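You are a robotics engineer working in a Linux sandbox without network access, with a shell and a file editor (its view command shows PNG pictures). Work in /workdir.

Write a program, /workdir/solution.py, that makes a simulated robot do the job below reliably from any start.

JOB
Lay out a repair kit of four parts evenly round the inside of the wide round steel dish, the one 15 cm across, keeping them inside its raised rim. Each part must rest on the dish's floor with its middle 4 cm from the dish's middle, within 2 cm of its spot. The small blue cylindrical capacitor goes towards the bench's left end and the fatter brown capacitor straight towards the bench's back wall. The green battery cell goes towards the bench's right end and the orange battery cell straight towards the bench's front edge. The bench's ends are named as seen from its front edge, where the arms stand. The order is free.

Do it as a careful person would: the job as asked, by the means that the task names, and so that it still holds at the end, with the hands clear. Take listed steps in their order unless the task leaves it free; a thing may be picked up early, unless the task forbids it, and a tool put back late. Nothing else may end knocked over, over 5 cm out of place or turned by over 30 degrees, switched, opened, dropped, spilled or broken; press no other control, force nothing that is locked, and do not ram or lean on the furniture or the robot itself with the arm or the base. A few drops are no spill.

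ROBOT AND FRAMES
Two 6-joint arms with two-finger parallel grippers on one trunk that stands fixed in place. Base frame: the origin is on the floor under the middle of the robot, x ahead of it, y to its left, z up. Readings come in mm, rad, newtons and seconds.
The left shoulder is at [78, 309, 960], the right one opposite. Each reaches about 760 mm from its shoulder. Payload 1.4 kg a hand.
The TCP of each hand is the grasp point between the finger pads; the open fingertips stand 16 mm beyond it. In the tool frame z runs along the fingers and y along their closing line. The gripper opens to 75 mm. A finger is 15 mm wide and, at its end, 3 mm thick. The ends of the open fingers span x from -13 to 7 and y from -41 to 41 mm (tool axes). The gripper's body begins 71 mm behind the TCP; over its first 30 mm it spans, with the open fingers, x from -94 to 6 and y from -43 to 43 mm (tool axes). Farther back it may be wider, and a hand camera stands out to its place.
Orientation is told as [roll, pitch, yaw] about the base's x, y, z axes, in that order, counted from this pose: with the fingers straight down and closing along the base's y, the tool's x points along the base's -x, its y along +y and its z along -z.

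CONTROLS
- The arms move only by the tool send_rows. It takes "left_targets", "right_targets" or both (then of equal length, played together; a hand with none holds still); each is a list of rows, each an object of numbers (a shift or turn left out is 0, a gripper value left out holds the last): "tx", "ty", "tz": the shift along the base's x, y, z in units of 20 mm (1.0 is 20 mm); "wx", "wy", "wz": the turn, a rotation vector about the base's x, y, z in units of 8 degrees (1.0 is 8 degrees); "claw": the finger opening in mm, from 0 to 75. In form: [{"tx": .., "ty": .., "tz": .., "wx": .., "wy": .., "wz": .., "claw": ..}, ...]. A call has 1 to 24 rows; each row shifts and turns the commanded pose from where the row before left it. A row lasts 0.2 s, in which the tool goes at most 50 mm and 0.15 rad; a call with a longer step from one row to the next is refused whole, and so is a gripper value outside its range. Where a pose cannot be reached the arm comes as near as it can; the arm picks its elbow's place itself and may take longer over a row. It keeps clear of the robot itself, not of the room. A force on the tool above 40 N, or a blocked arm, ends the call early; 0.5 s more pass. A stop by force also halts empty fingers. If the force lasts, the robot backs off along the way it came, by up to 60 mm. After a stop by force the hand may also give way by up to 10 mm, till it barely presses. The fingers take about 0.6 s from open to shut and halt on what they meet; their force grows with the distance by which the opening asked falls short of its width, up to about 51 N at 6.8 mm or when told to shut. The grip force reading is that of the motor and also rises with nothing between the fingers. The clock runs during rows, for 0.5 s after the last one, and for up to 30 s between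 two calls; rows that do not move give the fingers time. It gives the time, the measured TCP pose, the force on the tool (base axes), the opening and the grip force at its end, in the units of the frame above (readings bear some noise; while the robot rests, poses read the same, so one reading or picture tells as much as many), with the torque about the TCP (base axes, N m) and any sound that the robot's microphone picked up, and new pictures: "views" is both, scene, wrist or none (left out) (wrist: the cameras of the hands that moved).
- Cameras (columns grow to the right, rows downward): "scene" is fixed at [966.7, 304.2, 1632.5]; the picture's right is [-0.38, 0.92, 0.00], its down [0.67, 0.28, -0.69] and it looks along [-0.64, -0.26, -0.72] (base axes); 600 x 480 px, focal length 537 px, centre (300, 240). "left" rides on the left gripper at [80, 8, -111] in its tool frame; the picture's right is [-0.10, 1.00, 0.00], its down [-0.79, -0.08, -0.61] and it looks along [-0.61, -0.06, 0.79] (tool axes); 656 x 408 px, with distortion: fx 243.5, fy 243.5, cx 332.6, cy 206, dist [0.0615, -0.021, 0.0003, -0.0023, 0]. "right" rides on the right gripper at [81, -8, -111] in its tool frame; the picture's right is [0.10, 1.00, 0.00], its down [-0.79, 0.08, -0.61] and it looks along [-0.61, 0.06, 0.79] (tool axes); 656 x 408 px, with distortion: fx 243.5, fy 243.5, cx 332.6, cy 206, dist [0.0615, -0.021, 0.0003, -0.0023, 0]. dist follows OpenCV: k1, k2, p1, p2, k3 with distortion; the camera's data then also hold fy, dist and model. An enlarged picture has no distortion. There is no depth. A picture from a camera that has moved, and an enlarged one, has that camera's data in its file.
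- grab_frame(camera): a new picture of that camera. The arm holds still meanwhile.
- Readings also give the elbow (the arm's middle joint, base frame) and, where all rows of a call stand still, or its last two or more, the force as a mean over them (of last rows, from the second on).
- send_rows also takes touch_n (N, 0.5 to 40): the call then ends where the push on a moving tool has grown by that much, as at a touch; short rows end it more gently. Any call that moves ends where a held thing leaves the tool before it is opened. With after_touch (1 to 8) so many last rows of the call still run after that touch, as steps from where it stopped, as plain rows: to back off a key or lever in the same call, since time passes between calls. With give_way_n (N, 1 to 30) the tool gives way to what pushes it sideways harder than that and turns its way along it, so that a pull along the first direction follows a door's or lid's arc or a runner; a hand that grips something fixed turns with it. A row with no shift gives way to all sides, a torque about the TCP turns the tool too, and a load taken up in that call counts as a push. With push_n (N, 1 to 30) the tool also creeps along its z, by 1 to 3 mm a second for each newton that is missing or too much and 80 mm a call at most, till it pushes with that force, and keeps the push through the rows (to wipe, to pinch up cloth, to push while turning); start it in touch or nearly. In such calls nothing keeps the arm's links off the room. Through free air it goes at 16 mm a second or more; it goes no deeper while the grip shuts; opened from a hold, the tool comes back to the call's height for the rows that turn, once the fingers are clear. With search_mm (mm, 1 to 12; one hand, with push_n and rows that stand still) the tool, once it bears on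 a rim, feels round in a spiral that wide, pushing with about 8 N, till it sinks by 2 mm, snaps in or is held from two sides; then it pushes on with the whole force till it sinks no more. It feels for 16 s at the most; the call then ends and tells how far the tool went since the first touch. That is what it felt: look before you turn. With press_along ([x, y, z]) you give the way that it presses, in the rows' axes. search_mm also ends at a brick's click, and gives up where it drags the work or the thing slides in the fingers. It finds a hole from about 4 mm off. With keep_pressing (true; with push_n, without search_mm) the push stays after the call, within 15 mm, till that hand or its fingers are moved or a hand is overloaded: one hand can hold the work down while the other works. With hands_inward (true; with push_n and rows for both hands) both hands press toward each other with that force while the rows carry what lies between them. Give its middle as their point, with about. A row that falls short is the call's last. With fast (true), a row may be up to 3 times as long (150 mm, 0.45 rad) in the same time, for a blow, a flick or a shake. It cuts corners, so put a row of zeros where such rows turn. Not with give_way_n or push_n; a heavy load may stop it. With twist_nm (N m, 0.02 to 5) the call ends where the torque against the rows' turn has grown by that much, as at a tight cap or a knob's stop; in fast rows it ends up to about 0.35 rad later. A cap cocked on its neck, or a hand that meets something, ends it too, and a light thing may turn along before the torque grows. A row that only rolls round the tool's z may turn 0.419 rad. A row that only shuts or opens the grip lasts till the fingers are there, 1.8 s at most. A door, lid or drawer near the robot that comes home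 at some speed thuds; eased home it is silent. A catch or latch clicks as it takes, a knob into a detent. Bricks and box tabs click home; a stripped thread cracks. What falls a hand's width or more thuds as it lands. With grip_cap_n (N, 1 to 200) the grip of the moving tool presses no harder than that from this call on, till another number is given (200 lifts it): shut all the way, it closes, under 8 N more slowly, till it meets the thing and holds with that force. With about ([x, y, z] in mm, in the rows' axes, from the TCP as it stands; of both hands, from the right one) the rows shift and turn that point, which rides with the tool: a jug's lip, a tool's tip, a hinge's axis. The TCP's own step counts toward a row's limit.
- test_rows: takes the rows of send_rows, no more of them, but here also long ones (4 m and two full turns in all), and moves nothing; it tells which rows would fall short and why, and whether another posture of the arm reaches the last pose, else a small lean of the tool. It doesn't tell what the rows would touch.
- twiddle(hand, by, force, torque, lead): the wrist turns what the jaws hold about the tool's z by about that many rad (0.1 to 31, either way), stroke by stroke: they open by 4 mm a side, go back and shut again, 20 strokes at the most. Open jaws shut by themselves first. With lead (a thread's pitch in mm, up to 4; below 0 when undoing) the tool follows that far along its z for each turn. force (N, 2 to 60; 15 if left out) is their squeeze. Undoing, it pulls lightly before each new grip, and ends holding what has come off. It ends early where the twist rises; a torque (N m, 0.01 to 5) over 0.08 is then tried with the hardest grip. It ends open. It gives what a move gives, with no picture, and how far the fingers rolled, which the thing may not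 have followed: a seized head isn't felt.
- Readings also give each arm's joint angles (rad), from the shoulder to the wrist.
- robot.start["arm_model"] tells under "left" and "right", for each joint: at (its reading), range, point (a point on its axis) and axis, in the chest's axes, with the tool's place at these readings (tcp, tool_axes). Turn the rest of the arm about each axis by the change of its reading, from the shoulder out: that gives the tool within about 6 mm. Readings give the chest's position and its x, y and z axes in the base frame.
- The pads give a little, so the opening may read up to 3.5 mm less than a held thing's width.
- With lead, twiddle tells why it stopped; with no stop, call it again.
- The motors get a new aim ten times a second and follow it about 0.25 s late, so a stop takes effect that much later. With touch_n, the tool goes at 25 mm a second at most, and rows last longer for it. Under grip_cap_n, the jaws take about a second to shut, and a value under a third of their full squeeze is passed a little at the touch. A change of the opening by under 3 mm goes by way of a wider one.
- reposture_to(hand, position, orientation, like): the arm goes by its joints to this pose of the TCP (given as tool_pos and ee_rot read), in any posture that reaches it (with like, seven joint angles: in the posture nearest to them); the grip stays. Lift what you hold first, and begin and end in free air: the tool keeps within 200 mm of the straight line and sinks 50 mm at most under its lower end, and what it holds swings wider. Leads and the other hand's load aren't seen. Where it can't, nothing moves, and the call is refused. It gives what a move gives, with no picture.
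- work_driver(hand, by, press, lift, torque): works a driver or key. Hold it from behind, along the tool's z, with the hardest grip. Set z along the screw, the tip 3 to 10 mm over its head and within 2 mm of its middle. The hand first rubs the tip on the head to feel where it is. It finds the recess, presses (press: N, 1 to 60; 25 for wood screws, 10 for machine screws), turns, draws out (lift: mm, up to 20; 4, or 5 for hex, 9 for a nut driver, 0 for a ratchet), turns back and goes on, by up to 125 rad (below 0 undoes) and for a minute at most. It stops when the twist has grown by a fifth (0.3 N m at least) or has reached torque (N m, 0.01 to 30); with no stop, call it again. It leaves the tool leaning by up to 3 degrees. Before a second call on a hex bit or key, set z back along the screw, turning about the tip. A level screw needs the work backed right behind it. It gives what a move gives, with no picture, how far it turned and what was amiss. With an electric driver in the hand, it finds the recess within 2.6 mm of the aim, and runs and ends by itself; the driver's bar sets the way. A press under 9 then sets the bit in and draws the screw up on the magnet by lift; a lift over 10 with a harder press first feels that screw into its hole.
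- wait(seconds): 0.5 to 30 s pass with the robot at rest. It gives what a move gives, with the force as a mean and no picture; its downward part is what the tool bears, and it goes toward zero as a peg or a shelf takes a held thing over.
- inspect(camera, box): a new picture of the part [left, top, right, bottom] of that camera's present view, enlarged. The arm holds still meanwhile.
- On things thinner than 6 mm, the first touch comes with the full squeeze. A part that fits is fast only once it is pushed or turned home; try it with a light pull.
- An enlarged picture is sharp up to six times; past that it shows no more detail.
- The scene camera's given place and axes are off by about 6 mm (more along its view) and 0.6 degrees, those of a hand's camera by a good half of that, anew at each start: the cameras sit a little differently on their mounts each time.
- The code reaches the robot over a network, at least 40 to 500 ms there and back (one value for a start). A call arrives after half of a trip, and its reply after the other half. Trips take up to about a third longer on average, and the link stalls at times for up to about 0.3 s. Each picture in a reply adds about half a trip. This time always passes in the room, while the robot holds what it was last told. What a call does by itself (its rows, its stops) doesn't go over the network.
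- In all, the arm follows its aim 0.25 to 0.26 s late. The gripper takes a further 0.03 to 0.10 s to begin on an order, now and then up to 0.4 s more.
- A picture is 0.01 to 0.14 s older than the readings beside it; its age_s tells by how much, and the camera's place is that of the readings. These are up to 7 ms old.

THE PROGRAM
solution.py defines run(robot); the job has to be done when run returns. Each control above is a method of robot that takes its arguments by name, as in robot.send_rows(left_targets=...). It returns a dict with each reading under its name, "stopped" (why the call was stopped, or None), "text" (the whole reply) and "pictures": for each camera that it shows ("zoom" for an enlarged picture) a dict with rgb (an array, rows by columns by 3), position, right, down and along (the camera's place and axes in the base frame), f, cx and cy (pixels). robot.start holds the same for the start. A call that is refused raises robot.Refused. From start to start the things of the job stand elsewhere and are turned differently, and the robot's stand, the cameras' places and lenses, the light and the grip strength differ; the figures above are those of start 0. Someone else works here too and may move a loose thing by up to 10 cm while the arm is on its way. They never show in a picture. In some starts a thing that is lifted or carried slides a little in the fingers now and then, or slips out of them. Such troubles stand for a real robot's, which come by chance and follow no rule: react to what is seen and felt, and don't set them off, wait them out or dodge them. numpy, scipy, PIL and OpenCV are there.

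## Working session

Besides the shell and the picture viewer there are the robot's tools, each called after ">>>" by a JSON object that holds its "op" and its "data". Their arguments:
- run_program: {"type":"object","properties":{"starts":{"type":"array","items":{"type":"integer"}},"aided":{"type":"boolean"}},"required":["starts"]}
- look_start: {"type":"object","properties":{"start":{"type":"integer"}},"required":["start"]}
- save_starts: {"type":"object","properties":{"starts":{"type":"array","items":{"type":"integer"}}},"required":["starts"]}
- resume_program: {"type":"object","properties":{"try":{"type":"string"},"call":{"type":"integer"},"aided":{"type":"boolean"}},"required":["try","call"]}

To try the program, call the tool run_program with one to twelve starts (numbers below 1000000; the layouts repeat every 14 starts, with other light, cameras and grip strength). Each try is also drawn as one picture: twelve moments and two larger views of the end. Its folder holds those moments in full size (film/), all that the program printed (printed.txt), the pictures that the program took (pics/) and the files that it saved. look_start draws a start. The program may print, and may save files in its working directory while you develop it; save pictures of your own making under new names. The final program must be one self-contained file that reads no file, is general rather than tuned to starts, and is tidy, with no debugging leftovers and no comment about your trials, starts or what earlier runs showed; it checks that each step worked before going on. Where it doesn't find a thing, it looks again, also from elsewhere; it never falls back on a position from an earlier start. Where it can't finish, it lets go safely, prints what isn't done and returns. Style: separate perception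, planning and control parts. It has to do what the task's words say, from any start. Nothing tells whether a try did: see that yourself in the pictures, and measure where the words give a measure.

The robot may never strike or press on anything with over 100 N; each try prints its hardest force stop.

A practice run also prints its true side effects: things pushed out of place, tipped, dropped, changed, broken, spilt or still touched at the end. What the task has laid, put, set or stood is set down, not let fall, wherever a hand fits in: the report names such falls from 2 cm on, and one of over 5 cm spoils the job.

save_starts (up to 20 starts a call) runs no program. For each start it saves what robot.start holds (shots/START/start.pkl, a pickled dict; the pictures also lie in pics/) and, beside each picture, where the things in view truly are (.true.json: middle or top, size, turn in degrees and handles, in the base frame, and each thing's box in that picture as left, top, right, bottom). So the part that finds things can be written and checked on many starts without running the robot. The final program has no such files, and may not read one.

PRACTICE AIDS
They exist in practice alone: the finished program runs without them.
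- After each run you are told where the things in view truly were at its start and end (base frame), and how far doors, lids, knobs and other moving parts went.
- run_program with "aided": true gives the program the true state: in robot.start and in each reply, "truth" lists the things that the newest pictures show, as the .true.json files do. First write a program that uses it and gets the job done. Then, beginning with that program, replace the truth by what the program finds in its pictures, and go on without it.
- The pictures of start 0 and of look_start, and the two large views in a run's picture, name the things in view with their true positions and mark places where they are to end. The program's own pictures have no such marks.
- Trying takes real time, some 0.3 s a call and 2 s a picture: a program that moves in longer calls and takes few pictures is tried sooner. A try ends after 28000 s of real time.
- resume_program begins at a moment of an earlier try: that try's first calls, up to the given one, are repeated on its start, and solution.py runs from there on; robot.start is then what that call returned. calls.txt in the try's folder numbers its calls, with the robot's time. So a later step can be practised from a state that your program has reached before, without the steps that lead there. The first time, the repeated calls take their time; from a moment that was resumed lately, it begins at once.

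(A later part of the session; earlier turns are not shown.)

```bash
cd /workdir && cat solution.py | sed -n 1,700p
```

```text
"""Lays out a repair kit of four parts round the inside of the wide steel dish.

The scene camera gives a first survey. Each part is then picked up and set down
under the eye of the hand's own camera, and heights are found by a light touch.
Lengths are in mm, angles in rad unless a name says degrees.
"""
import copy
from collections import Counter
from dataclasses import dataclass, replace

import cv2
import numpy as np
from scipy.ndimage import map_coordinates
from scipy.optimize import least_squares
from scipy.spatial.transform import Rotation

UP = np.array([0.0, 0.0, 1.0])
FINGERS_DOWN = np.diag([-1.0, 1.0, -1.0])

# The bench top's likely height, how far off that may be, and the stretch of it that is searched.
BENCH_Z, BENCH_Z_SPREAD = 850.0, 40.0
WORK_X, WORK_Y = (280.0, 760.0), (-600.0, 600.0)

# The dish, told from the middle of its rim.
RIM_RADIUS, RIM_INNER_RADIUS, RIM_HEIGHT = 75.0, 70.0, 42.0
FLOOR_RADIUS, FLOOR_DEPTH = 62.5, 28.0
SPOT_RADIUS = 40.0

# A finger in the tool frame: its tip's corner on the camera's side and, by height
# above the tip, how thick it is and where its back edge lies.
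TIP = np.array([7.0, 0.0, 16.0])
FINGER_HEIGHT = np.array([0.0, 18.0, 27.0, 55.0, 78.0])
FINGER_THICKNESS = np.array([2.0, 5.5, 7.2, 17.5, 25.0])
FINGER_BACK = np.array([-7.0, -25.0, -32.0, -55.0, -92.0])
TIP_UNSEEN = 2.0    # so much of a finger's reach doesn't show in a picture


@dataclass(frozen=True)
class Kind:
    """A part of the kit: a coloured cylinder with a tail of wire leads or a white band."""
    name: str
    hues: tuple      # degrees, in the opponent colour plane
    radius: float
    sleeve: float    # length of the coloured cylinder
    tail: float      # length of what sticks out beyond it
    leads: bool
    spot: float      # heading of its spot from the dish's middle


KIT = (
    Kind("blue capacitor", (-153, -122), 6.25, 25.0, 18.0, True, np.pi / 2),
    Kind("brown capacitor", (3, 22), 7.75, 31.0, 18.0, True, 0.0),
    Kind("green cell", (126, 158), 7.1, 42.0, 8.0, False, -np.pi / 2),
    Kind("orange cell", (26, 70), 7.1, 42.0, 8.0, False, np.pi),
)


def turn(vector):
    """The rotation matrix (or stack of them) of a rotation vector."""
    return Rotation.from_rotvec(vector).as_matrix()


def turn_between(start, end):
    """The rotation vector that takes one orientation to another."""
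    return Rotation.from_matrix(end @ start.T).as_rotvec()


def unit(vector):
    return vector / np.maximum(np.linalg.norm(vector, axis=-1, keepdims=True), 1e-9)


def heading(angle):
    """The level unit vector at this angle from the base's x."""
    angle = np.asarray(angle, float)
    return np.stack([np.cos(angle), np.sin(angle), np.zeros_like(angle)], -1)


def wrap(angle):
    return (angle + np.pi) % (2 * np.pi) - np.pi


def grid(*axes):
    """All combinations of the given values, one to a row."""
    return np.stack(np.meshgrid(*axes, indexing="ij"), -1).reshape(-1, len(axes))


def finger_edges(opening, heights):
    """Tool-frame points up the fingers' outer edges, as [finger, front or back edge, height, xyz]."""
    heights = np.asarray(heights, float)
    outer = opening / 2 + np.interp(heights, FINGER_HEIGHT, FINGER_THICKNESS)
    front, back = np.full_like(heights, TIP[0]), np.interp(heights, FINGER_HEIGHT, FINGER_BACK)
    return np.array([[np.stack([x, side * outer, TIP[2] - heights], -1) for x in (front, back)] for side in (-1, 1)])


# ---------------------------------------------------------------------------
# Perception
# ---------------------------------------------------------------------------

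class View:
    """A picture as an ideal pinhole camera placed in the base frame."""

    def __init__(self, picture):
        self.f = float(picture["f"])
        self.centre = np.array([picture["cx"], picture["cy"]], float) - 0.5
        self.rgb = np.ascontiguousarray(picture["rgb"])
        self.size = np.array(self.rgb.shape[1::-1])
        self.hidden = np.zeros(self.rgb.shape[:2], np.uint8)
        if picture.get("dist") is not None:
            ideal = np.array([[self.f, 0, self.centre[0]], [0, self.f, self.centre[1]], [0, 0, 1]])
            real = ideal.copy()
            real[1, 1] = picture.get("fy", self.f)
            source = cv2.initUndistortRectifyMap(real, np.array(picture["dist"], float), None, ideal,
                                                 self.size.tolist(), cv2.CV_32FC1)
            self.rgb = cv2.remap(self.rgb, *source, cv2.INTER_CUBIC, borderMode=cv2.BORDER_REPLICATE)
            self.hidden = cv2.remap(self.hidden, *source, cv2.INTER_NEAREST, borderValue=1)
        self.origin = np.array(picture["position"], float)
        self.axes = np.array([picture["right"], picture["down"], picture["along"]], float)
        self.pivot = self.origin

    def turned(self, vector):
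        """The same picture with the camera turned about its pivot, the TCP of its hand."""
        view, matrix = copy.copy(self), turn(vector)
        view.origin = self.pivot + matrix @ (self.origin - self.pivot)
        view.axes = self.axes @ matrix.T
        return view

    def depth(self, points):
        return (points - self.origin) @ self.axes[2]

    def project(self, points):
        local = (points - self.origin) @ self.axes.T
        return self.centre + self.f * local[..., :2] / np.maximum(local[..., 2:], 1.0)

    def rays(self, pixels):
        flat = (np.asarray(pixels, float) - self.centre) / self.f
        return flat @ self.axes[:2] + self.axes[2]

    def on_plane(self, pixels, z):
        """Where the pixels' rays meet the level plane at this height."""
        rays = self.rays(pixels)
        return self.origin + rays * (z - self.origin[2]) / np.minimum(rays[..., 2:], -1e-3)

    def index(self, pixels):
        """Row and column of the nearest pixels, held inside the picture."""
        whole = np.clip(np.rint(pixels), 0, self.size - 1).astype(int)
        return whole[..., 1], whole[..., 0]

    def shows(self, pixels, margin=2):
        inside = np.all((pixels >= margin) & (pixels < self.size - margin), -1)
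        return inside & (self.hidden[self.index(pixels)] == 0)

    def hide(self, points, margin=3):
        """Marks what the convex body with these corners covers as not to be trusted."""
        hull = cv2.convexHull(np.clip(self.project(points), -9000, 9000).astype(np.int32))
        cv2.fillConvexPoly(self.hidden, hull, 1)
        cv2.polylines(self.hidden, [hull], True, 1, 2 * margin)

    def detail(self, fine=0.7, coarse=2.5):
        """Brightness without its slow changes, so that sharp edges count and soft highlights don't."""
        grey = np.log(cv2.cvtColor(self.rgb, cv2.COLOR_RGB2GRAY).astype(np.float32) + 50.0)
        return cv2.GaussianBlur(grey, (0, 0), fine) - cv2.GaussianBlur(grey, (0, 0), coarse)


def stands_still(earlier, later):
    """Whether two pictures of one camera show things in the same places."""
    return np.mean(np.abs(earlier.detail(1.2, 4.0) - later.detail(1.2, 4.0)) > 0.08) < 0.02


def sample(image, pixels):
    return map_coordinates(image, [pixels[..., 1], pixels[..., 0]], order=1, mode="nearest")


EDGE_BINS = 8


def edge_responses(view, tolerance):
    """For each direction, how strongly a clean edge of it runs within tolerance of each pixel."""
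    grey = view.detail()
    gx, gy = cv2.Sobel(grey, -1, 1, 0) / 8, cv2.Sobel(grey, -1, 0, 1) / 8
    strength, angle = np.tanh(np.hypot(gx, gy) / 0.025), np.arctan2(gy, gx)
    disc = cv2.getStructuringElement(cv2.MORPH_ELLIPSE, (2 * tolerance + 1,) * 2)
    maps = np.array([cv2.dilate(strength * np.cos(angle - k * np.pi / EDGE_BINS) ** 8, disc)
                     for k in range(EDGE_BINS)], np.float32)
    maps -= 0.7 * np.roll(maps, EDGE_BINS // 2, 0)
    maps[:, view.hidden > 0] = 0.25
    maps[:, [0, -1], :] = maps[:, :, [0, -1]] = 0.25
    return maps


def edge_strength(view, responses, pixels, along):
    """How strongly an edge runs through these pixels in these directions."""
    bins = np.rint(np.arctan2(along[..., 0], -along[..., 1]) * EDGE_BINS / np.pi).astype(int)
    return responses[(bins % EDGE_BINS, *view.index(pixels))]


def best_poses(rate, poses, count):
    """So many of the poses that rate highest, the best first."""
    scores = np.concatenate([rate(batch) for batch in np.array_split(poses, len(poses) // 3000 + 1)])
    return poses[np.argsort(-scores)[:count]]


def narrow_down(rate, poses, pitch, lowest=-np.inf, highest=np.inf):
    """Tries poses ever nearer to the best ones from a grid of this pitch; returns the best few."""
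    random = np.random.default_rng(0)
    for width, keep in ((0.5, 80), (0.4, 50), (0.3, 30), (0.2, 20), (0.15, 12)):
        trials = np.repeat(poses, 800 * len(pitch) // len(poses), 0)
        trials = np.clip(trials + width * pitch * random.normal(size=trials.shape), lowest, highest)
        poses = best_poses(rate, np.vstack([poses, trials]), keep)
    return poses


@dataclass
class DishFit:
    rim: np.ndarray      # the middle of the rim, once the camera is turned by tilt
    tilt: np.ndarray     # the turn of the camera that makes the dish level
    support: float       # the share of the visible outline that lies on an edge


def dish_outline(view, poses, count):
    """Pixels, directions and visibility of the rim (first) and of the ring round the floor.

    A pose is the rim's middle and the dish's apparent turn about x and y.
    """
    middles = poses[..., None, :3]
    axes = np.swapaxes(turn(np.concatenate([poses[..., 3:], 0 * poses[..., :1]], -1)), -1, -2)
    spokes, normal = heading(np.linspace(0, 2 * np.pi, count, endpoint=False)) @ axes, axes[..., 2:, :]
    ring = middles + FLOOR_RADIUS * spokes - FLOOR_DEPTH * normal
    pixels = view.project(np.stack([middles + RIM_RADIUS * spokes, ring], -3))
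    along = np.roll(pixels, -1, -2) - np.roll(pixels, 1, -2)
    sight = view.origin - ring
    through = ring + sight * FLOOR_DEPTH / np.maximum(np.sum(sight * normal, -1, keepdims=True), 1.0)
    open_to_view = np.linalg.norm(through - middles, axis=-1) < RIM_INNER_RADIUS - 2
    return pixels, along, np.stack([np.ones_like(open_to_view), open_to_view], -2)


def dish_scorer(view, tolerance):
    """A function that rates poses of the dish by the edges under its outline."""
    responses = edge_responses(view, tolerance)

    def rate(poses):
        pixels, along, visible = dish_outline(view, poses, 40)
        return (edge_strength(view, responses, pixels, along) * visible).sum((1, 2)) / visible.sum((1, 2))

    return rate


def refine_dish(view, pose, tilt_spread):
    """Pulls the dish's outline onto the nearest edges."""
    grey = view.detail()
    scale = view.f / np.linalg.norm(pose[:3] - view.origin)
    for reach in np.maximum(np.array([3.5, 2.5, 2.0, 1.5]) * scale, 2.5):
        pixels, along, visible = dish_outline(view, pose, 120)
        outward = unit(along[..., ::-1] * [-1, 1])
        steps = np.arange(-reach, reach + 0.01, 0.25)
        profiles = sample(grey, pixels[..., None, :] + steps[:, None] * outward[..., None, :])
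        slopes = np.gradient(profiles, 0.25, axis=-1)
        # The rim ends in a bright lip; the ring may be lighter or darker than the wall.
        slopes = np.stack([np.maximum(-slopes[0], 0.4 * slopes[0]), np.abs(slopes[1])])
        best = np.argmax(slopes * (1 - 0.5 * (steps / reach) ** 2), -1)
        edges = pixels + steps[best][..., None] * outward
        seen = visible & view.shows(pixels)
        clear = seen & (np.take_along_axis(slopes, best[..., None], -1)[..., 0] > 0.008)
        if seen[0].sum() < 50 or clear[0].sum() < 30:
            return None
        weights = clear * np.array([[1.0], [0.6]])

        def misses(values):
            return np.sum((dish_outline(view, values, 120)[0] - edges) * outward, -1)

        pose = least_squares(lambda values: np.r_[(misses(values) * weights).ravel(), values[3:] / tilt_spread],
                             pose, loss="soft_l1", f_scale=0.5, x_scale=[1, 1, 1, 0.01, 0.01], max_nfev=15).x
    on_edge = clear & (np.abs(misses(pose)) < max(0.9, 0.7 * scale))
    support = (on_edge[0].sum() + 0.5 * on_edge[1].sum()) / (seen[0].sum() + 0.5 * seen[1].sum())
    tilt = -np.r_[pose[3:], 0.0]
    return DishFit(view.pivot + turn(tilt) @ (pose[:3] - view.pivot), tilt, support)


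def find_dish(view, guess, spread, tilt_spread):
    """The best fit of the dish within spread (x, y, z) of the guess, or None."""
    scale = view.f / np.linalg.norm(guess - view.origin)
    step = max(5.0, 3.0 / scale)
    pitch = np.array([step, step, 1.6 * step, np.radians(4), np.radians(4)])
    limits = np.r_[spread, tilt_spread, tilt_spread]
    middle = np.r_[guess, 0.0, 0.0]
    poses = middle + grid(*[p * np.arange(-(half // p), half // p + 1) for p, half in zip(pitch, limits)])
    poses = poses[(view.depth(poses[:, :3]) > 40) & view.shows(view.project(poses[:, :3]), margin=-60)]
    if not len(poses):
        return None
    tolerance = int(np.clip(0.5 * step * scale, 2, 5))
    poses = best_poses(dish_scorer(view, tolerance), poses, 150)
    poses = narrow_down(dish_scorer(view, (tolerance + 1) // 2), poses, pitch, middle - limits, middle + limits)
    fits = [refine_dish(view, pose, max(tilt_spread, 1e-4)) for pose in poses[::4]]
    return max(filter(None, fits), key=lambda fit: fit.support, default=None)


RISE_DOUBT = (-8.5, 1.5)    # errors of height that a part's size in a picture can't tell from none


@dataclass
class Part:
    """Where a part lies."""
    kind: Kind
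    centre: np.ndarray          # of the coloured cylinder
    axis: np.ndarray            # points to the tail
    tail_sure: bool = False
    match: float = 0.0          # how well the picture bore it out, up to 2
    nearer: np.ndarray = 0.0    # the shift along the line of sight that its size in the picture calls for

    @property
    def middle(self):
        """Its middle: that of its length, or with thin leads nearer that of its body."""
        share = 0.35 if self.kind.leads else 0.5
        return self.centre + self.axis * self.kind.tail * share * self.tail_sure

    def shifted(self, offset):
        return replace(self, centre=self.centre + offset)

    def lies_like(self, other, distance, angle):
        """Whether it is within this distance and angle of another sighting, whichever way round."""
        return np.linalg.norm(self.centre - other.centre) < distance and abs(self.axis @ other.axis) > np.cos(angle)

    def facing_like(self, other):
        """The part with its tail at the end where another sighting has it."""
        return replace(self, axis=self.axis * np.sign(self.axis @ other.axis), tail_sure=other.tail_sure)

    def turn_from(self, axis):
        """The least turn about the vertical from this axis to its own."""
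        return np.arctan(np.cross(axis, self.axis)[2] / (axis @ self.axis))

    def spine(self, count=9):
        """Points along its axis from end to end, and its radius at each."""
        kind = self.kind
        along = np.linspace(-kind.sleeve / 2, kind.sleeve / 2 + kind.tail, count)
< truncated lines 334-420 >
...e that faces the camera."""
    return grid(np.linspace(-0.45, 0.45, 7) * kind.sleeve, [-1.0, -0.5, 0.5, 1.0], [kind.radius])


def sleeve_scorer(view, kind, colour, band, tolerance):
    """A function that rates places of the sleeve by the edges round it and by its colour in it but not beside it.

    A white band of this length lies at the end towards the camera, or below 0 at the far end.
    """
    responses, half, radius = edge_responses(view, tolerance), kind.sleeve / 2, kind.radius
    far, near, arc = min(-half, band - half), max(half, band + half), np.linspace(-1.2, 1.2, 8)
    sides = grid(np.linspace(far + 2, near - 2, 9), [-np.pi / 2, np.pi / 2], [radius])
    rings = np.vstack([grid(np.unique([far, -half, half, near]), arc, [radius]), grid([near], np.pi + arc, [radius])])
    outline = np.vstack([sides, rings, sides + [0.5, 0, 0], rings + [0, 0.1, 0]])
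    inside = sleeve_spots(kind)
    beside = np.vstack([sides + [0, 0, 2.0], grid([-half - 4], [-0.7, 0.0, 0.7], [radius]),
                        grid([half + 4], np.pi * (band <= 0) + np.array([-0.7, 0.0, 0.7]), [radius])])

    def rate(centres, axes):
        axes = axes * np.sign(np.sum((view.origin - centres) * axes, -1, keepdims=True))
        pixels, onward = np.split(part_pixels(view, centres, axes, outline), 2, -2)
        edges = edge_strength(view, responses, pixels, onward - pixels).mean(-1)
        within, without = (colour[view.index(part_pixels(view, centres, axes, spots))].mean(-1)
                           for spots in (inside, beside))
        return edges, within - without

    return rate


def tail_evidence(view, kind, centre, axis):
    """How much the picture looks like leads or a white band beyond this end of the sleeve."""
    end = centre + axis * kind.sleeve / 2
    if kind.leads:
        spots = grid(np.linspace(7, 12, 6), [np.pi / 2], np.linspace(-6, 6, 61))
        return 8 * np.median(sample(view.detail(), part_pixels(view, end, axis, spots)).reshape(6, -1).max(1))
    spots = grid(np.linspace(2, 5, 4), np.linspace(-0.8, 0.8, 7), [kind.radius])
    return 2 * np.log(np.median(sample(view.rgb.min(-1).astype(float), part_pixels(view, end, axis, spots))) + 20)


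def recognise_part(view, kind, near):
    """The part as an enlarged picture shows it, lying level near a point and at its height; or None."""
    colour, scale = colour_match(view, kind), view.f / view.depth(near)
    weights = np.array([1.0, 0.4 if kind.leads else 1.0])    # of edges and colour; a capacitor's gloss pales its side

    def placed(poses):
        """A pose is a level shift from the point, a heading, and a rise along the line of sight."""
        level = near + poses[..., :3] * [1, 1, 0]
        return level + (view.origin - level) * poses[..., 3:] / (view.origin - near)[2], heading(poses[..., 2])

    def search(band):
        coarse, fine = (sleeve_scorer(view, kind, colour, band, max(int(mm * scale), 1)) for mm in (1.0, 0.45))
        pitch, limits = np.array([2.0, 2.0, np.pi / 24, 12.0]), np.array([30.0, 30.0, np.inf, 22.0])
        poses = pitch * grid(np.arange(-9, 10), np.arange(-9, 10), np.arange(24), [0])
        poses = best_poses(lambda trials: weights @ coarse(*placed(trials)), poses, 100)
        poses = narrow_down(lambda trials: weights @ fine(*placed(trials)), poses, pitch, -limits, limits)
        return *fine(*placed(poses[0])), np.r_[poses[0, :3], poses[:, 3].mean()]

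    edges, tint, pose = max(map(search, [0.0] if kind.leads else [kind.tail, -kind.tail]),
                            key=lambda fit: fit[0] + fit[1])
    centre, axis = placed(pose)
    sleeve = view.index(part_pixels(view, centre, axis, sleeve_spots(kind)))
    off_hue = np.mean((colour_match(view, kind, 45.0) - colour)[sleeve])
    if edges < 0.42 or tint < 0.15 or edges + tint < 0.95 or off_hue > 0.26:
        return None
    lead = tail_evidence(view, kind, centre, axis) - tail_evidence(view, kind, centre, -axis)
    level = near + pose[:3] * [1, 1, 0]
    rise = pose[3] - np.clip(pose[3], *RISE_DOUBT)
    return Part(kind, level, axis if lead > 0 else -axis, bool(abs(lead) > 0.5), float(edges + tint),
                rise * (view.origin - level) / (view.origin - level)[2])


def bare_places(view, places, radius):
    """Those of the places round which the picture shows plain bench."""
    pixels = view.project(places[:, None] + (np.linspace(0.1, 1, 16)[:, None, None] * radius
                                            * heading(np.linspace(0, 2 * np.pi, 60))).reshape(-1, 3))
    busy = (np.abs(view.detail()) > 0.06)[view.index(pixels)] | ~view.shows(pixels)
    return places[busy.mean(1) < 0.005]


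def find_camera_shift(view, tcp, axes, opening):
    """How far the hand's camera sits from its given place (tool frame), by the fingers' outline.

    Also returns the share of the outline at which the finger stands out from what lies behind.
    """
    heights = np.linspace(1.5, 36, 24)
    sides = finger_edges(opening, heights)[:, 0]
    ends = finger_edges(opening - 1.2, np.zeros(6))[:, 0]
    points = np.concatenate([sides, ends], 1) - TIP_UNSEEN * UP
    outward = np.zeros_like(points)
    outward[:, :len(heights), 1] = [[-0.5], [0.5]]
    outward[:, len(heights):, 2] = 1.0
    grey = np.log(cv2.GaussianBlur(view.rgb.mean(-1, dtype=np.float32), (0, 0), 1.0) + 10.0)

    def contrast(shifts, gap):
        probes = [(points + way * gap * outward).reshape(-1, 3) - shifts[:, None] for way in (1, -1)]
        outside, inside = (grey[view.index(view.project(tcp + probe @ axes.T))] for probe in probes)
        darker = np.tanh((outside - inside) / 0.25)
        return np.maximum(darker, -0.5 * darker)

    shift = np.zeros(3)
    for half, step, gap in ((10.0, 0.8, 1.5), (1.6, 0.2, 0.7)):
        steps = np.arange(-half, half + 0.01, step)
        trials = shift + grid(steps, steps, steps)
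        shift = trials[np.argmax(contrast(trials, gap).mean(1))]
    return shift, float(np.mean(contrast(shift[None], 1.0) > 0.3))


# ---------------------------------------------------------------------------
# Planning
# ---------------------------------------------------------------------------

APPROACH = 24.0          # how far above a grasp its straight approach begins
CARRY_OVER_RIM = 14.0    # the gap between a carried part and the rim's height
RELEASE_PLAY = 10.0      # how much wider than a part the fingers open to let it go
DETOUR_COST = 60.0       # of setting a part down on the way, for the other hand or a new grasp


class Reach:
    """How much room one arm has left at a pose, from its joints as robot.start tells them."""

    def __init__(self, start, side):
        model, chest = start["arm_model"][side], np.array(start["chest axes"])
        points = start["chest position"] + np.array(model["point"] + [model["tcp"]]) @ chest
        self.foot, shoulder, _, elbow, pitch, yaw, roll, tcp = points
        yaw_axis = np.array(model["axis"][5]) @ chest
        wrist = yaw + yaw_axis * ((roll - yaw) @ yaw_axis)
        self.wrist = np.array(model["tool_axes"]) @ chest @ (wrist - tcp)
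        plane = np.array([unit((wrist - self.foot) * [1, 1, 0]), UP])
        chain = (np.array([shoulder, elbow, pitch, wrist]) - self.foot) @ plane.T
        links = np.diff(chain, axis=0)
        self.shoulder, self.lengths = chain[0], np.linalg.norm(links, axis=1)
        self.zero = wrap(np.array(model["at"])[[1, 3, 4]] - np.diff(np.arctan2(*links.T), prepend=0.0))
        self.limits = np.array(model["range"])[[1, 3, 4, 6]]

    def margin(self, tcp, axes):
        """The mm left to the arm's full stretch, or the like to a joint's stop; below 0 it falls short."""
        wrist = tcp + axes @ self.wrist - self.foot
        outward = unit(wrist * [1, 1, 0])
        upper, fore, neck = self.lengths
        neck_angle = np.arctan2(np.sum(axes[..., 2] * outward, -1), axes[..., 2, 2]) % (2 * np.pi)
        out = np.sum(wrist * outward, -1) - neck * np.sin(neck_angle) - self.shoulder[0]
        up = wrist[..., 2] - neck * np.cos(neck_angle) - self.shoulder[1]
        span = np.hypot(out, up)
        bend = np.arccos(np.clip((span ** 2 - upper ** 2 - fore ** 2) / (2 * upper * fore), -1, 1))
        upper_angle = np.arctan2(out, up) - np.arctan2(fore * np.sin(bend), upper + fore * np.cos(bend))
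        inward = outward * np.cos(neck_angle)[..., None] - UP * np.sin(neck_angle)[..., None]
        roll = np.arctan2(np.sum(inward * axes[..., 1], -1), np.sum(inward * axes[..., 0], -1))
        joints = np.stack([upper_angle, bend, wrap(neck_angle - upper_angle - bend), roll], -1) + [*self.zero, 0.0]
        to_stop = np.minimum(joints - self.limits[:, 0], self.limits[:, 1] - joints).min(-1)
        return np.minimum(upper + fore - span, 200.0 * to_stop)

    def bearing(self, point):
        """The heading from a point to the arm's foot."""
        return np.arctan2(*(self.foot - point)[1::-1])


def hand_axes(bearing, roll, lean):
    """The hand with its camera's side at this bearing, leant towards that side and rolled about it."""
    bearing, roll, lean = (np.asarray(angle, float)[..., None] for angle in (bearing, roll, lean))
    return turn(bearing * UP) @ turn(roll * [1, 0, 0]) @ turn(lean * [0, 1, 0]) @ np.diag([1.0, -1.0, -1.0])


def hand_outline(opening):
    """Tool-frame points on the fingers, the gripper's body and the camera's housing."""
    edges = finger_edges(opening, np.r_[0:40:4, 40:80:9])
    fingers = np.concatenate([edges, edges.mean(1, keepdims=True)], 1).reshape(-1, 3)
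    return np.vstack([fingers, grid([6], [-55, -25, 25, 55], [-71]), grid([60, 100], [-25, 25], [-96])])


@dataclass
class Layout:
    """The middle of the dish's rim and the parts that were found."""
    rim: np.ndarray
    parts: dict
    front: float = np.inf    # the least x at which the bench has been seen to bear something

    def shifted(self, offset):
        parts = {kind: part.shifted(offset) for kind, part in self.parts.items()}
        return Layout(self.rim + offset, parts, self.front + offset[0])

    def laid(self):
        """The parts that are in the dish."""
        return {kind: part for kind, part in self.parts.items() if in_dish(part.middle, self.rim)}

    def spot(self, kind, radius):
        """Where a part's middle is to lie, at this distance from the dish's middle."""
        return self.rim + np.multiply.outer(radius, heading(kind.spot)) - UP * (FLOOR_DEPTH - kind.radius)

    def miss(self, kind):
        """How far a part lies from its spot."""
        if kind not in self.parts:
            return np.inf
        return np.linalg.norm((self.parts[kind].middle - self.spot(kind, SPOT_RADIUS))[:2])

    def dish_gap(self, points, inside):
        """The distance of points from the dish's wall, below 0 where they are in or beyond it."""
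        out, up = np.linalg.norm((points - self.rim)[..., :2], axis=-1), points[..., 2] - self.rim[2]
        wall = np.interp(up, [-FLOOR_DEPTH, 0], [FLOOR_RADIUS, RIM_INNER_RADIUS])
        aside = np.where(inside & (out < RIM_RADIUS + 20), wall - out, out - RIM_RADIUS)
        return np.hypot(np.maximum(aside, 0), np.maximum(up, 0)) + np.minimum(np.maximum(aside, up), 0)

    def part_gap(self, points, kind):
        """The distance of points from the parts other than this kind."""
        gap = np.full(points.shape[:-1], np.inf)
        for other in self.parts.values():
            if other.kind is not kind:
                gap = np.minimum(gap, other.distance(points))
        return gap

    def overlap(self, kind):
        """How far a part reaches over or under its neighbours."""
        spine, thickness = self.parts[kind].spine()
        return np.max(thickness - self.part_gap(spine, kind))

    def with_spots_taken(self):
        """The layout with the parts that aren't in the dish yet imagined on their spots."""
        coming = {kind: Part(kind, self.spot(kind, SPOT_RADIUS), heading(kind.spot + np.pi / 2)) for kind in KIT}
        return Layout(self.rim, {**coming, **self.laid()})


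@dataclass
class Pose:
    """A hand's pose at a part that lies on the bench or the dish's floor."""
    tcp: np.ndarray
    axes: np.ndarray
    opening: float = 0.0
    held: Part = None       # the part in the tool frame
    cost: float = 0.0

    def above(self, height):
        """The TCP drawn back by this height in the fingers' plane."""
        way = unit(UP - self.axes[:, 1] * self.axes[2, 1])
        return self.tcp + way * height / way[2]

    def turned_to(self, axes):
        """The pose with this orientation that leaves the part's centre where it is."""
        return replace(self, tcp=self.tcp + (self.axes - axes) @ self.held.centre, axes=axes)

    def part(self):
        """The part as it lies at this pose."""
        return replace(self.held, centre=self.tcp + self.axes @ self.held.centre, axis=self.axes @ self.held.axis)

    def aimed_at(self, part):
        """The same grasp for the part as it has now been seen."""
        axes = turn(UP * part.turn_from(self.axes @ self.held.axis)) @ self.axes
        return replace(self, tcp=part.centre - axes @ self.held.centre, axes=axes)

    def gripped(self, along=0.0):
        """The part in the tool frame once the fingers have shut, if it lay this much farther along its axis."""
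        return replace(self.held, centre=self.held.centre * [1, 0, 1] + along * self.held.axis)


def shortage(value, least, enough):
    """A cost that grows from 0 where a margin is enough to 10 where it is least, and bars less than that."""
    return np.where(value < least, np.inf, 10 * (np.maximum(enough - value, 0) / (enough - least)) ** 2)


def pose_costs(hand, layout, kind, tcp, axes, opening, height, inside):
    """The cost of each pose for nearness to the arm's limits, up to this height over it, and to other things."""
    way = unit(UP - axes[..., 1] * axes[:, 2:, 1])
    margin = np.minimum(hand.margin(tcp, axes), hand.margin(tcp + way * height / way[:, 2:], axes))
    costs = shortage(margin, 4.0, 36.0)
    fit = np.isfinite(costs)
    points = tcp[fit, None] + hand_outline(opening) @ np.swapaxes(axes[fit], 1, 2)
    gap = np.minimum(layout.dish_gap(points, inside), layout.part_gap(points, kind))
    costs[fit] += 2 * shortage(gap.min(1), -3.5, 7.0)
    return costs


def edge_costs(layout, tcp, axes, opening):
    """The cost of each pose for a fingertip that may be beyond the bench's edge and low enough to catch on it."""
    tips = tcp[:, None] + finger_edges(opening, [0.0])[:, 0, 0] @ np.swapaxes(axes, 1, 2)
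    below_other = tips[:, ::-1, 2] - tips[..., 2]
    return np.max((tips[..., 0] < layout.front - 5) * np.maximum(below_other + 1.5, 0), 1)


def plan_grasp(hand, layout, part, side, lean):
    """The best way to grasp a part at this lean, with the camera over its tail (side 1) or its head (-1).

    Where something is close by, the grasp may be off the part's middle, along it or with one finger nearer to it.
    """
```

```bash
cd /workdir && sed -n 700,1130p solution.py
```

```text
    """
    kind, along = part.kind, side * part.axis
    forward, down = np.array([np.cos(lean), 0, -np.sin(lean)]), np.array([np.sin(lean), 0, np.cos(lean)])
    rolls, slides, asides = grid(np.radians(np.arange(-18, 19, 3)), [0, -1, 1], [0, -1, 1]).T
    axes = hand_axes(np.arctan2(along[1], along[0]), rolls, lean)
    slide = 4.0 + (0.0 if kind.leads else side * kind.tail / 2) + slides * (kind.sleeve / 2 - 8)
    options = []
    for play, penalty in ((17.0, 0.0), (13.0, 0.5), (9.0, 2.5)):
        # With the lower fingertip on the floor, this much of the shut fingers reaches past the part's axis.
        depth = (kind.radius - (kind.radius + 3) * np.abs(np.sin(rolls))) / np.cos(rolls)
        centre = TIP - np.outer(depth, down) - np.outer(slide, forward) + np.outer(asides, [0, play / 2 - 1, 0])
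        tcp, opening = part.centre - np.einsum("nij,nj->ni", axes, centre), 2 * kind.radius + play
        costs = pose_costs(hand, layout, kind, tcp, axes, opening, APPROACH, in_dish(part.middle, layout.rim))
        costs += edge_costs(layout, tcp, axes, opening)
        costs += penalty + 2.0 * np.abs(slides) + 7.0 * np.abs(asides) + (rolls / np.radians(10)) ** 2
        best = np.argmin(costs)
        options.append(Pose(tcp[best], axes[best], opening,
                            replace(part, centre=centre[best], axis=side * forward), costs[best]))
    return min(options, key=lambda pose: pose.cost)


def laying_poses(held, middles, bearings, rolls):
    """TCPs and orientations that bring the held part level onto these middles, or a fingertip to its floor."""
    forward = held.axis * np.sign(held.axis[0])
    axes = hand_axes(bearings, rolls, np.arctan2(-forward[2], forward[0]))
    tcp = middles - axes @ held.middle
    tips = tcp[:, 2:] + axes[:, 2] @ finger_edges(2 * held.kind.radius, [0.0]).reshape(-1, 3).T
    return tcp + np.outer(np.maximum(middles[..., 2] - held.kind.radius - tips.min(1), 0), UP), axes


def plan_placing(hand, layout, held, now=None):
    """The best way to lay the held part on its spot, if possible near the hand's orientation now."""
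    kind = held.kind
    radii, skews, rolls = grid([SPOT_RADIUS, SPOT_RADIUS - 4, SPOT_RADIUS - 8],
                               np.radians(np.arange(0, 360, 10)), np.radians(np.arange(-24, 25, 4))).T
    tcp, axes = laying_poses(held, layout.spot(kind, radii), kind.spot + np.pi / 2 + skews, rolls)
    opening = 2 * kind.radius + RELEASE_PLAY
    costs = pose_costs(hand, layout, kind, tcp, axes, opening, FLOOR_DEPTH + CARRY_OVER_RIM, True)
    spine, thickness = held.spine()
    spine = tcp[:, None] + spine @ np.swapaxes(axes, 1, 2)
    gap = np.minimum(layout.dish_gap(spine, True), layout.with_spots_taken().part_gap(spine, kind)) - thickness
    costs += shortage(gap.min(1), -6.0, 4.0) + (np.sin(skews) / 0.6) ** 2
    costs += (rolls / np.radians(10)) ** 2 + ((SPOT_RADIUS - radii) / 4) ** 2
    if now is not None:
        costs += (Rotation.from_matrix(axes @ now.T).magnitude() / 0.4) ** 2
    best = np.argmin(costs)
    return Pose(tcp[best], axes[best], opening, held, costs[best])


def plan_setting_aside(hand, helper, layout, held, places):
    """The best way to lay the held part on one of these bare places of the bench, if possible in the helper's reach."""
    kind = held.kind
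    chosen, bearings = grid(np.arange(len(places)), np.radians(np.arange(0, 360, 15))).T
    middles = places[chosen.astype(int)] + UP * kind.radius
    tcp, axes = laying_poses(held, middles, bearings, 0 * bearings)
    opening = 2 * kind.radius + RELEASE_PLAY
    costs = pose_costs(hand, layout, kind, tcp, axes, opening, RIM_HEIGHT + CARRY_OVER_RIM, False)
    costs += shortage(np.minimum(layout.dish_gap(middles, False), layout.part_gap(middles, kind)), 35.0, 60.0)
    helped = np.maximum(*(helper.margin(middles, hand_axes(bearings + half, 0 * bearings, np.radians(30)))
                          for half in (0.0, np.pi)))
    costs += np.maximum(60.0 - helped, 0) / 3
    best = np.argmin(costs)
    return Pose(tcp[best], axes[best], opening, held, costs[best])


@dataclass
class Transfer:
    """How one hand is to take a part."""
    side: int
    lean: float
    grasp: Pose
    direct: bool    # whether it can then lay the part on its spot
    cost: float


def plan_transfer(hand, layout, part, now=None):
    """The cheapest way to take a part, best so as to lay it on its spot and near the orientation now; or None."""
    options = []
    for side, degrees in grid([1, -1], [14, 20, 26, 32, 37]):
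        lean = np.radians(degrees)
        grasp = plan_grasp(hand, layout, part, side, lean)
        if np.isfinite(grasp.cost):
            onward = min(plan_placing(hand, layout, grasp.gripped()).cost, DETOUR_COST)
            cost = grasp.cost + onward + ((degrees - 26) / 9) ** 2
            if now is not None:
                cost += 4 * np.linalg.norm(turn_between(now, grasp.axes))
            options.append(Transfer(side, lean, grasp, onward < DETOUR_COST, cost))
    return min(options, key=lambda option: option.cost, default=None)


# ---------------------------------------------------------------------------
# Control
# ---------------------------------------------------------------------------

ROW_SHIFT, ROW_TURN, ROWS_PER_CALL = 20.0, np.radians(8), 24
GRIP_FORCE = 25.0
HOVER = 65.0             # how far above a part the hand takes its first look
DEEPEST = 24.0           # how far below its likely height a floor is felt for
HIGHEST = 9.0            # how far above its likely height a part may come to rest and still be let go
LOOK_OPENING = 60.0
PLAY_DRIFT = 3.5         # how far the joints' play draws a rising hand towards its arm's foot, a pressing one away


class Trouble(Exception):
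    """A step didn't work out."""


class Stuck(Trouble):
    """There is no step left to try."""


class Dropped(Trouble):
    """A part left the fingers before they opened."""

    def __init__(self, kind):
        super().__init__(f"the {kind.name} slipped out of the fingers")
        self.kind = kind


def eased(count):
    """The shares of a way at the end of each of so many rows, with a gentle start and stop."""
    return (1 - np.cos(np.linspace(0, np.pi, count + 1)[1:])) / 2


class Eye:
    """A camera, and what can be found with it."""

    def __init__(self, robot, name):
        self.robot, self.name = robot, name
        self.frame = View(robot.start["pictures"][name])

    def view(self, picture):
        return View(picture)

    def look(self):
        return self.view(self.robot.grab_frame(camera=self.name)["pictures"][self.name])

    def zoom(self, point, width):
        """An enlarged picture about this many mm wide round a point."""
        frame = self.frame
        half = frame.size / 2 * np.clip(width * frame.f / max(frame.depth(point), 1.0) / frame.size[0], 0.1, 0.9)
        middle = np.clip(frame.project(point), half, frame.size - half)
        box = np.r_[middle - half, middle + half].astype(int).tolist()
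        return self.view(self.robot.inspect(camera=self.name, box=box)["pictures"]["zoom"])

    def check_part(self, kind, place):
        """The part if a close look shows it at about this place, or None."""
        return recognise_part(self.zoom(place, 130.0), kind, place)

    def find_part(self, view, kind, rim, near, radius, expected=()):
        """Looks closely where a part is expected and at its likeliest sightings in a wide picture; or None."""
        fits = []
        for place in [*expected, *sightings(view, kind, rim, near, radius)[:4]]:
            fits += filter(None, [self.check_part(kind, place)])
            if fits and fits[-1].match > 1.35:
                break
        return max(fits, key=lambda part: part.match, default=None)


class Hand(Eye):
    """One arm with its gripper and camera. Its places are in the terms of its own readings."""

    def __init__(self, robot, side):
        super().__init__(robot, side)
        self.reach = Reach(robot.start, side)
        self.tilt = np.eye(3)              # turns the orientation that is read into the true one, about the base's axes
        self.twist = np.eye(3)             # the like about the tool's z
        self.levelled = -UP                # the tool's z when the tilt was measured
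        self.camera_shift = np.zeros(3)    # from the camera's given place to its true one, tool frame
        self.offset = np.zeros(3)          # from the scene camera's places to this arm's
        self.bench_lift = None             # the like for the bench's height, once the fingers have felt it
        self.calibrated = False
        self.held = None
        self.read(robot.start)
        self.mount = np.vstack([self.frame.origin - self.tcp, self.frame.axes]) @ self.read_axes
        self.aim, self.aim_axes = self.tcp, self.read_axes    # the commanded pose, which the soft joints trail

    def read(self, reply):
        self.tcp = np.array(reply[f"{self.name}_tool_pos"], float)
        self.read_axes = Rotation.from_euler("xyz", reply[f"{self.name}_ee_rot"]).as_matrix() @ FINGERS_DOWN
        self.opening = reply[f"{self.name}_opening"]

    @property
    def axes(self):
        return self.tilt @ self.read_axes @ self.twist

    @property
    def bench_offset(self):
        return self.offset if self.bench_lift is None else np.r_[self.offset[:2], self.bench_lift]

    def as_read(self, axes):
        return self.tilt.T @ axes @ self.twist.T

    def lowest(self):
        """The height of the lower fingertip."""
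        return np.min(self.tcp[2] + finger_edges(self.opening, [0.0]) @ self.axes[2])

    def margin(self, tcp, axes):
        return self.reach.margin(tcp, self.as_read(axes))

    def view(self, picture):
        """The picture with what is known of the camera's errors put right, and the gripper masked."""
        view = View(picture)
        view.origin, view.pivot = view.origin + self.read_axes @ self.camera_shift, self.tcp
        view = view.turned(turn_between(self.read_axes, self.axes))
        for side, outer in zip((-1, 1), finger_edges(self.opening, [0, 78])):
            inner = outer * [1, 0, 1] + [0, side * self.opening / 2, 0]
            view.hide(self.tcp + np.vstack([outer, inner]).reshape(-1, 3) @ self.axes.T)
        view.hide(self.tcp + grid([-94, 10], [-65, 65], [-100, -62]) @ self.axes.T)
        return view

    def look(self):
        """A picture taken once the hand hangs still: a joint can sink through its play unseen by the readings."""
        view = super().look()
        for _ in range(4):
            self.read(self.robot.wait(seconds=1.0))
            earlier, view = view, super().look()
            if stands_still(earlier, view):
                break
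        return view

    def zoom(self, point, width):
        camera = self.mount @ self.axes.T
        self.frame.origin, self.frame.axes = self.tcp + camera[0], camera[1:]
        return super().zoom(point, width)

    def calibrate_camera(self):
        """Finds the camera's true place by the open fingers; tells whether they stood out clearly."""
        view = self.zoom(self.tcp + self.axes @ (TIP - 8 * UP), 110.0)
        shift, support = find_camera_shift(view, self.tcp, self.axes, self.opening)
        if support > 0.7:
            self.camera_shift = self.camera_shift + shift
        return support > 0.7

    def calibrate_twist(self, angle):
        """Takes in half of a measured turn of the hand about the vertical; the hand stays level."""
        roll = 0.5 * angle / self.axes[2, 2]
        self.twist = self.twist @ turn(roll * UP)
        self.tilt = turn(-roll * self.levelled * [1, 1, 0]) @ self.tilt

    def find_dish(self, guess):
        """The middle of the dish's rim, or None. The dish stands level, which also gives the hand's true tilt."""
        view = self.look()
        if self.held:
            spine = self.tcp + self.held.spine(2)[0] @ self.axes.T
            view.hide((spine[:, None] + grid([-8, 8], [-8, 8], [-8, 8])).reshape(-1, 3))
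        height = 16.0 if self.calibrated else 32.0
        for spread, tilt_spread in ((25.0, np.radians(8.1)), (130.0, np.radians(4.1))):
            fit = find_dish(view, guess, (spread, spread, height), tilt_spread)
            if fit and fit.support > 0.66:
                self.tilt, self.levelled = turn(fit.tilt) @ self.tilt, self.axes[:, 2]
                return fit.rim
        return None

    def send(self, path, opening=None, still=0, **options):
        """Leads the aim through poses, each a row's time after the last or as soon as a row's limits allow."""
        rows = []
        for aim, axes in path:
            shift, swing = aim - self.aim, turn_between(self.aim_axes, axes)
            count = int(max(np.linalg.norm(shift) / 45, np.linalg.norm(swing) / 0.145)) + 1
            values = np.r_[shift / ROW_SHIFT, swing / ROW_TURN] / count
            rows += [dict(zip(("tx", "ty", "tz", "wx", "wy", "wz"), values.tolist())) for _ in range(count)]
            self.aim, self.aim_axes = aim, axes
        rows += [{"tx": 0.0} for _ in range(still)]
        if opening is not None:
            rows[0]["claw"] = float(opening)
        for first in range(0, len(rows), ROWS_PER_CALL):
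            reply = self.robot.send_rows(**{f"{self.name}_targets": rows[first:first + ROWS_PER_CALL]}, **options)
            self.read(reply)
            lost = self.held and self.opening < 2 * self.held.kind.radius - 6
            if reply["stopped"] or lost and first + ROWS_PER_CALL < len(rows):
                self.aim, self.aim_axes = self.tcp, self.read_axes
            if lost:
                kind, self.held = self.held.kind, None
                raise Dropped(kind)
            if reply["stopped"]:
                raise Trouble(f"the {self.name} arm was stopped ({reply['stopped']})")

    def within_reach(self, tcp, axes):
        """The nearest place towards the arm's foot at which the hand can have this orientation."""
        places = tcp + np.outer(np.arange(0, 200, 4), heading(self.reach.bearing(tcp)))
        margins = self.margin(places, np.repeat(axes[None], len(places), 0))
        return places[np.argmax(np.minimum(margins, 4.0))]

    def travel(self, tcp, axes, opening=None, pace=35.0):
        """Goes smoothly through free air, turning the way round that the wrist allows."""
        lag = np.clip(self.aim - self.tcp, -20.0, 20.0)
        if np.linalg.norm(tcp - self.tcp) > 40:
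            lag = UP * max(lag[2], 0.0)    # only the sag lasts through a long way
        ends, poses = np.array([self.aim, tcp + lag]), np.array([self.tilt @ self.aim_axes @ self.twist, axes])
        bearings = np.arctan2(poses[:, 1, 1], poses[:, 0, 1]) + np.pi / 2
        rolls = wrap(bearings - [self.reach.bearing(end) for end in ends])
        first, last = turn(-np.outer(bearings, UP)) @ poses
        swing = turn_between(first, last)
        angle = abs(rolls[1] - rolls[0]) + np.linalg.norm(swing)
        count = int(1.4 * max(np.linalg.norm(ends[1] - ends[0]) / pace, angle / 0.14)) + 2
        path = []
        for share in eased(count):
            place = ends[0] + share * (ends[1] - ends[0])
            bearing = self.reach.bearing(place) + rolls[0] + share * (rolls[1] - rolls[0])
            pose = turn(bearing * UP) @ turn(share * swing) @ first
            path.append((self.within_reach(place, pose), self.as_read(pose)))
        self.send(path, opening)

    def overlook(self, point, swing=0.0, height=90.0):
        """Goes to where the camera has a free view of a point from above."""
        bearing = self.reach.bearing(point) + swing
        self.travel(point + UP * height + 30 * heading(bearing), hand_axes(bearing, 0.0, np.radians(20)), LOOK_OPENING)

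    def hover(self, grasp):
        """Goes over a grasp, drawn back so that the part is well inside the camera's picture."""
        self.travel(grasp.above(HOVER) + 15 * unit(grasp.axes[:, 0] * [1, 1, 0]), grasp.axes, grasp.opening)

    def park(self, far=False):
        """Takes the hand up and to its own side, out of the scene camera's way."""
        outward = np.sign(self.reach.foot[1]) * np.radians(85 if far else 40)
        place = self.reach.foot * [1, 1, 0] + 215 * heading(outward) + UP * (BENCH_Z + 165)
        if np.linalg.norm(place - self.tcp) > 25:
            self.travel(place, hand_axes(outward + np.pi, 0.0, np.radians(10)))

    def nudge(self, shift, swing=np.zeros(3), opening=None, pace=8.0):
        """Moves the aim a short way, slowly enough for the arm not to overshoot."""
        count = int(max(np.linalg.norm(shift) / pace, np.linalg.norm(swing) / 0.04)) + 2
        self.send([(self.aim + share * shift, turn(share * swing) @ self.aim_axes) for share in eased(count)], opening)

    def lift_off(self):
        """Draws the fingers straight out from among the things on the floor."""
        start = Pose(self.tcp, self.axes)
        drift = PLAY_DRIFT * heading(self.reach.bearing(self.tcp))
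        for _ in range(3):
            height, aside = self.off_line(start)
            if height > 13:
                return
            self.nudge(start.above(20 - height) - start.tcp + 0.5 * aside - drift)
            drift = 0.0

    def rise(self, height):
        """Draws the hand back in its fingers' plane until it has risen to this height."""
        for _ in range(4):
            if self.tcp[2] > height - 3:
                return
            place = Pose(self.aim, self.axes).above(height + 3 - self.tcp[2])
            self.nudge(self.within_reach(place, self.axes) - self.aim, pace=12.0)

    def off_line(self, pose):
        """The hand's height over a pose, and the level way from it to the pose's approach."""
        height = self.tcp[2] - pose.tcp[2]
        return height, pose.above(height) - self.tcp

    def lower(self, pose, opening=None):
        """Turns to a pose and sinks to where its straight approach begins."""
        height, aside = self.off_line(pose)
        sink = pose.above(min(APPROACH, height)) - pose.above(height)
        self.nudge(aside + sink, turn_between(self.axes, pose.axes), opening)

    def touch_down(self, pose, leeway):
        """Sinks along a pose's approach, keeping within leeway to either side, until the hand stops following.

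        Returns how far above the pose that is, and how far the aim is beyond it.
        """
        pressed, delays = -6.0, 0    # an arm that has just risen is slow to follow
        for _ in range(34):
            height, aside = self.off_line(pose)
            if pressed >= (7.5 if height < 8 else 14.0) or height < -DEEPEST:
                break
            step = np.clip(height - 13, 3.0, 7.0)
            if 12 < height < 24 and abs(aside @ self.axes[:, 1]) > leeway and delays < 5:
                step, delays = 0.0, delays + 1
            self.nudge(pose.above(-step) - pose.tcp + 0.6 * aside * (height > 8 and np.linalg.norm(aside) > 1.5))
            sunk = max(height - self.off_line(pose)[0], 0.0)
            pressed = pressed + step - sunk if sunk < 0.35 * max(step, 3.0) else 0.0
        return self.off_line(pose)[0], pressed

    def grip(self, held):
        """Shuts the fingers on a part and checks that they stopped at its width."""
        self.send([], 0.0, still=4, grip_cap_n=GRIP_FORCE)
        if not -4.5 < self.opening - 2 * held.kind.radius < 0.4:
            trouble = Trouble(f"the fingers shut to {self.opening:.1f} mm, which isn't the {held.kind.name}'s width")
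            self.release(max(self.opening, 2 * held.kind.radius))
            raise trouble
        self.held = held

    def release(self, width):
        """Opens just wide enough to free a thing of this width, a little at a time."""
        self.held = None
        for play in (RELEASE_PLAY / 3, RELEASE_PLAY):
            self.send([], min(width + play, 75.0), still=2)

    def lay(self, pose, highest=HIGHEST):
        """Sets the held part down at a pose and returns it as it lies; it must touch below this height over it."""
        kind, drift = self.held.kind, PLAY_DRIFT * heading(self.reach.bearing(pose.tcp))
        pose = replace(pose, tcp=pose.tcp + drift)
        self.lower(pose)
        pose = pose.turned_to(self.axes)
        height, pressed = self.touch_down(pose, 3.0)
        self.nudge(pose.above(pressed) - pose.tcp)
        if not -DEEPEST < height < highest:
            raise Trouble(f"the {kind.name} came to rest {height:.0f} mm off the height where it was to lie")
        self.release(2 * kind.radius)
        self.lift_off()
        return pose.part().shifted(-drift)


# ---------------------------------------------------------------------------
# The job
# ---------------------------------------------------------------------------

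class Job:
    """Survey, choose a part, move it, and survey again until all four lie on their spots."""

    ROUNDS = 26
    DEAD_ENDS = 3

    def __init__(self, robot):
        self.robot = robot
        self.scene = Eye(robot, "scene")
        self.hands = [Hand(robot, "left"), Hand(robot, "right")]
        self.layout = None           # in the scene camera's terms
        self.dish_checks = 2         # how often a hand's camera has looked into the dish since anything happened there
        self.fallen = set()          # parts that have fallen and are to be set down properly wherever they lie
        self.attempts = Counter()    # by hand and kind
        self.layings = Counter()     # by kind
        self.troubles = []           # those since a part was last laid in the dish
        self.taken_from = None       # the pose at which the held part was picked up

    def run(self):
        for _ in range(self.ROUNDS):
            if self.attempt(self.work_round):
                print("All four parts lie on their spots.")
                return
            if sum(isinstance(trouble, Stuck) for trouble in self.troubles) >= self.DEAD_ENDS:
```

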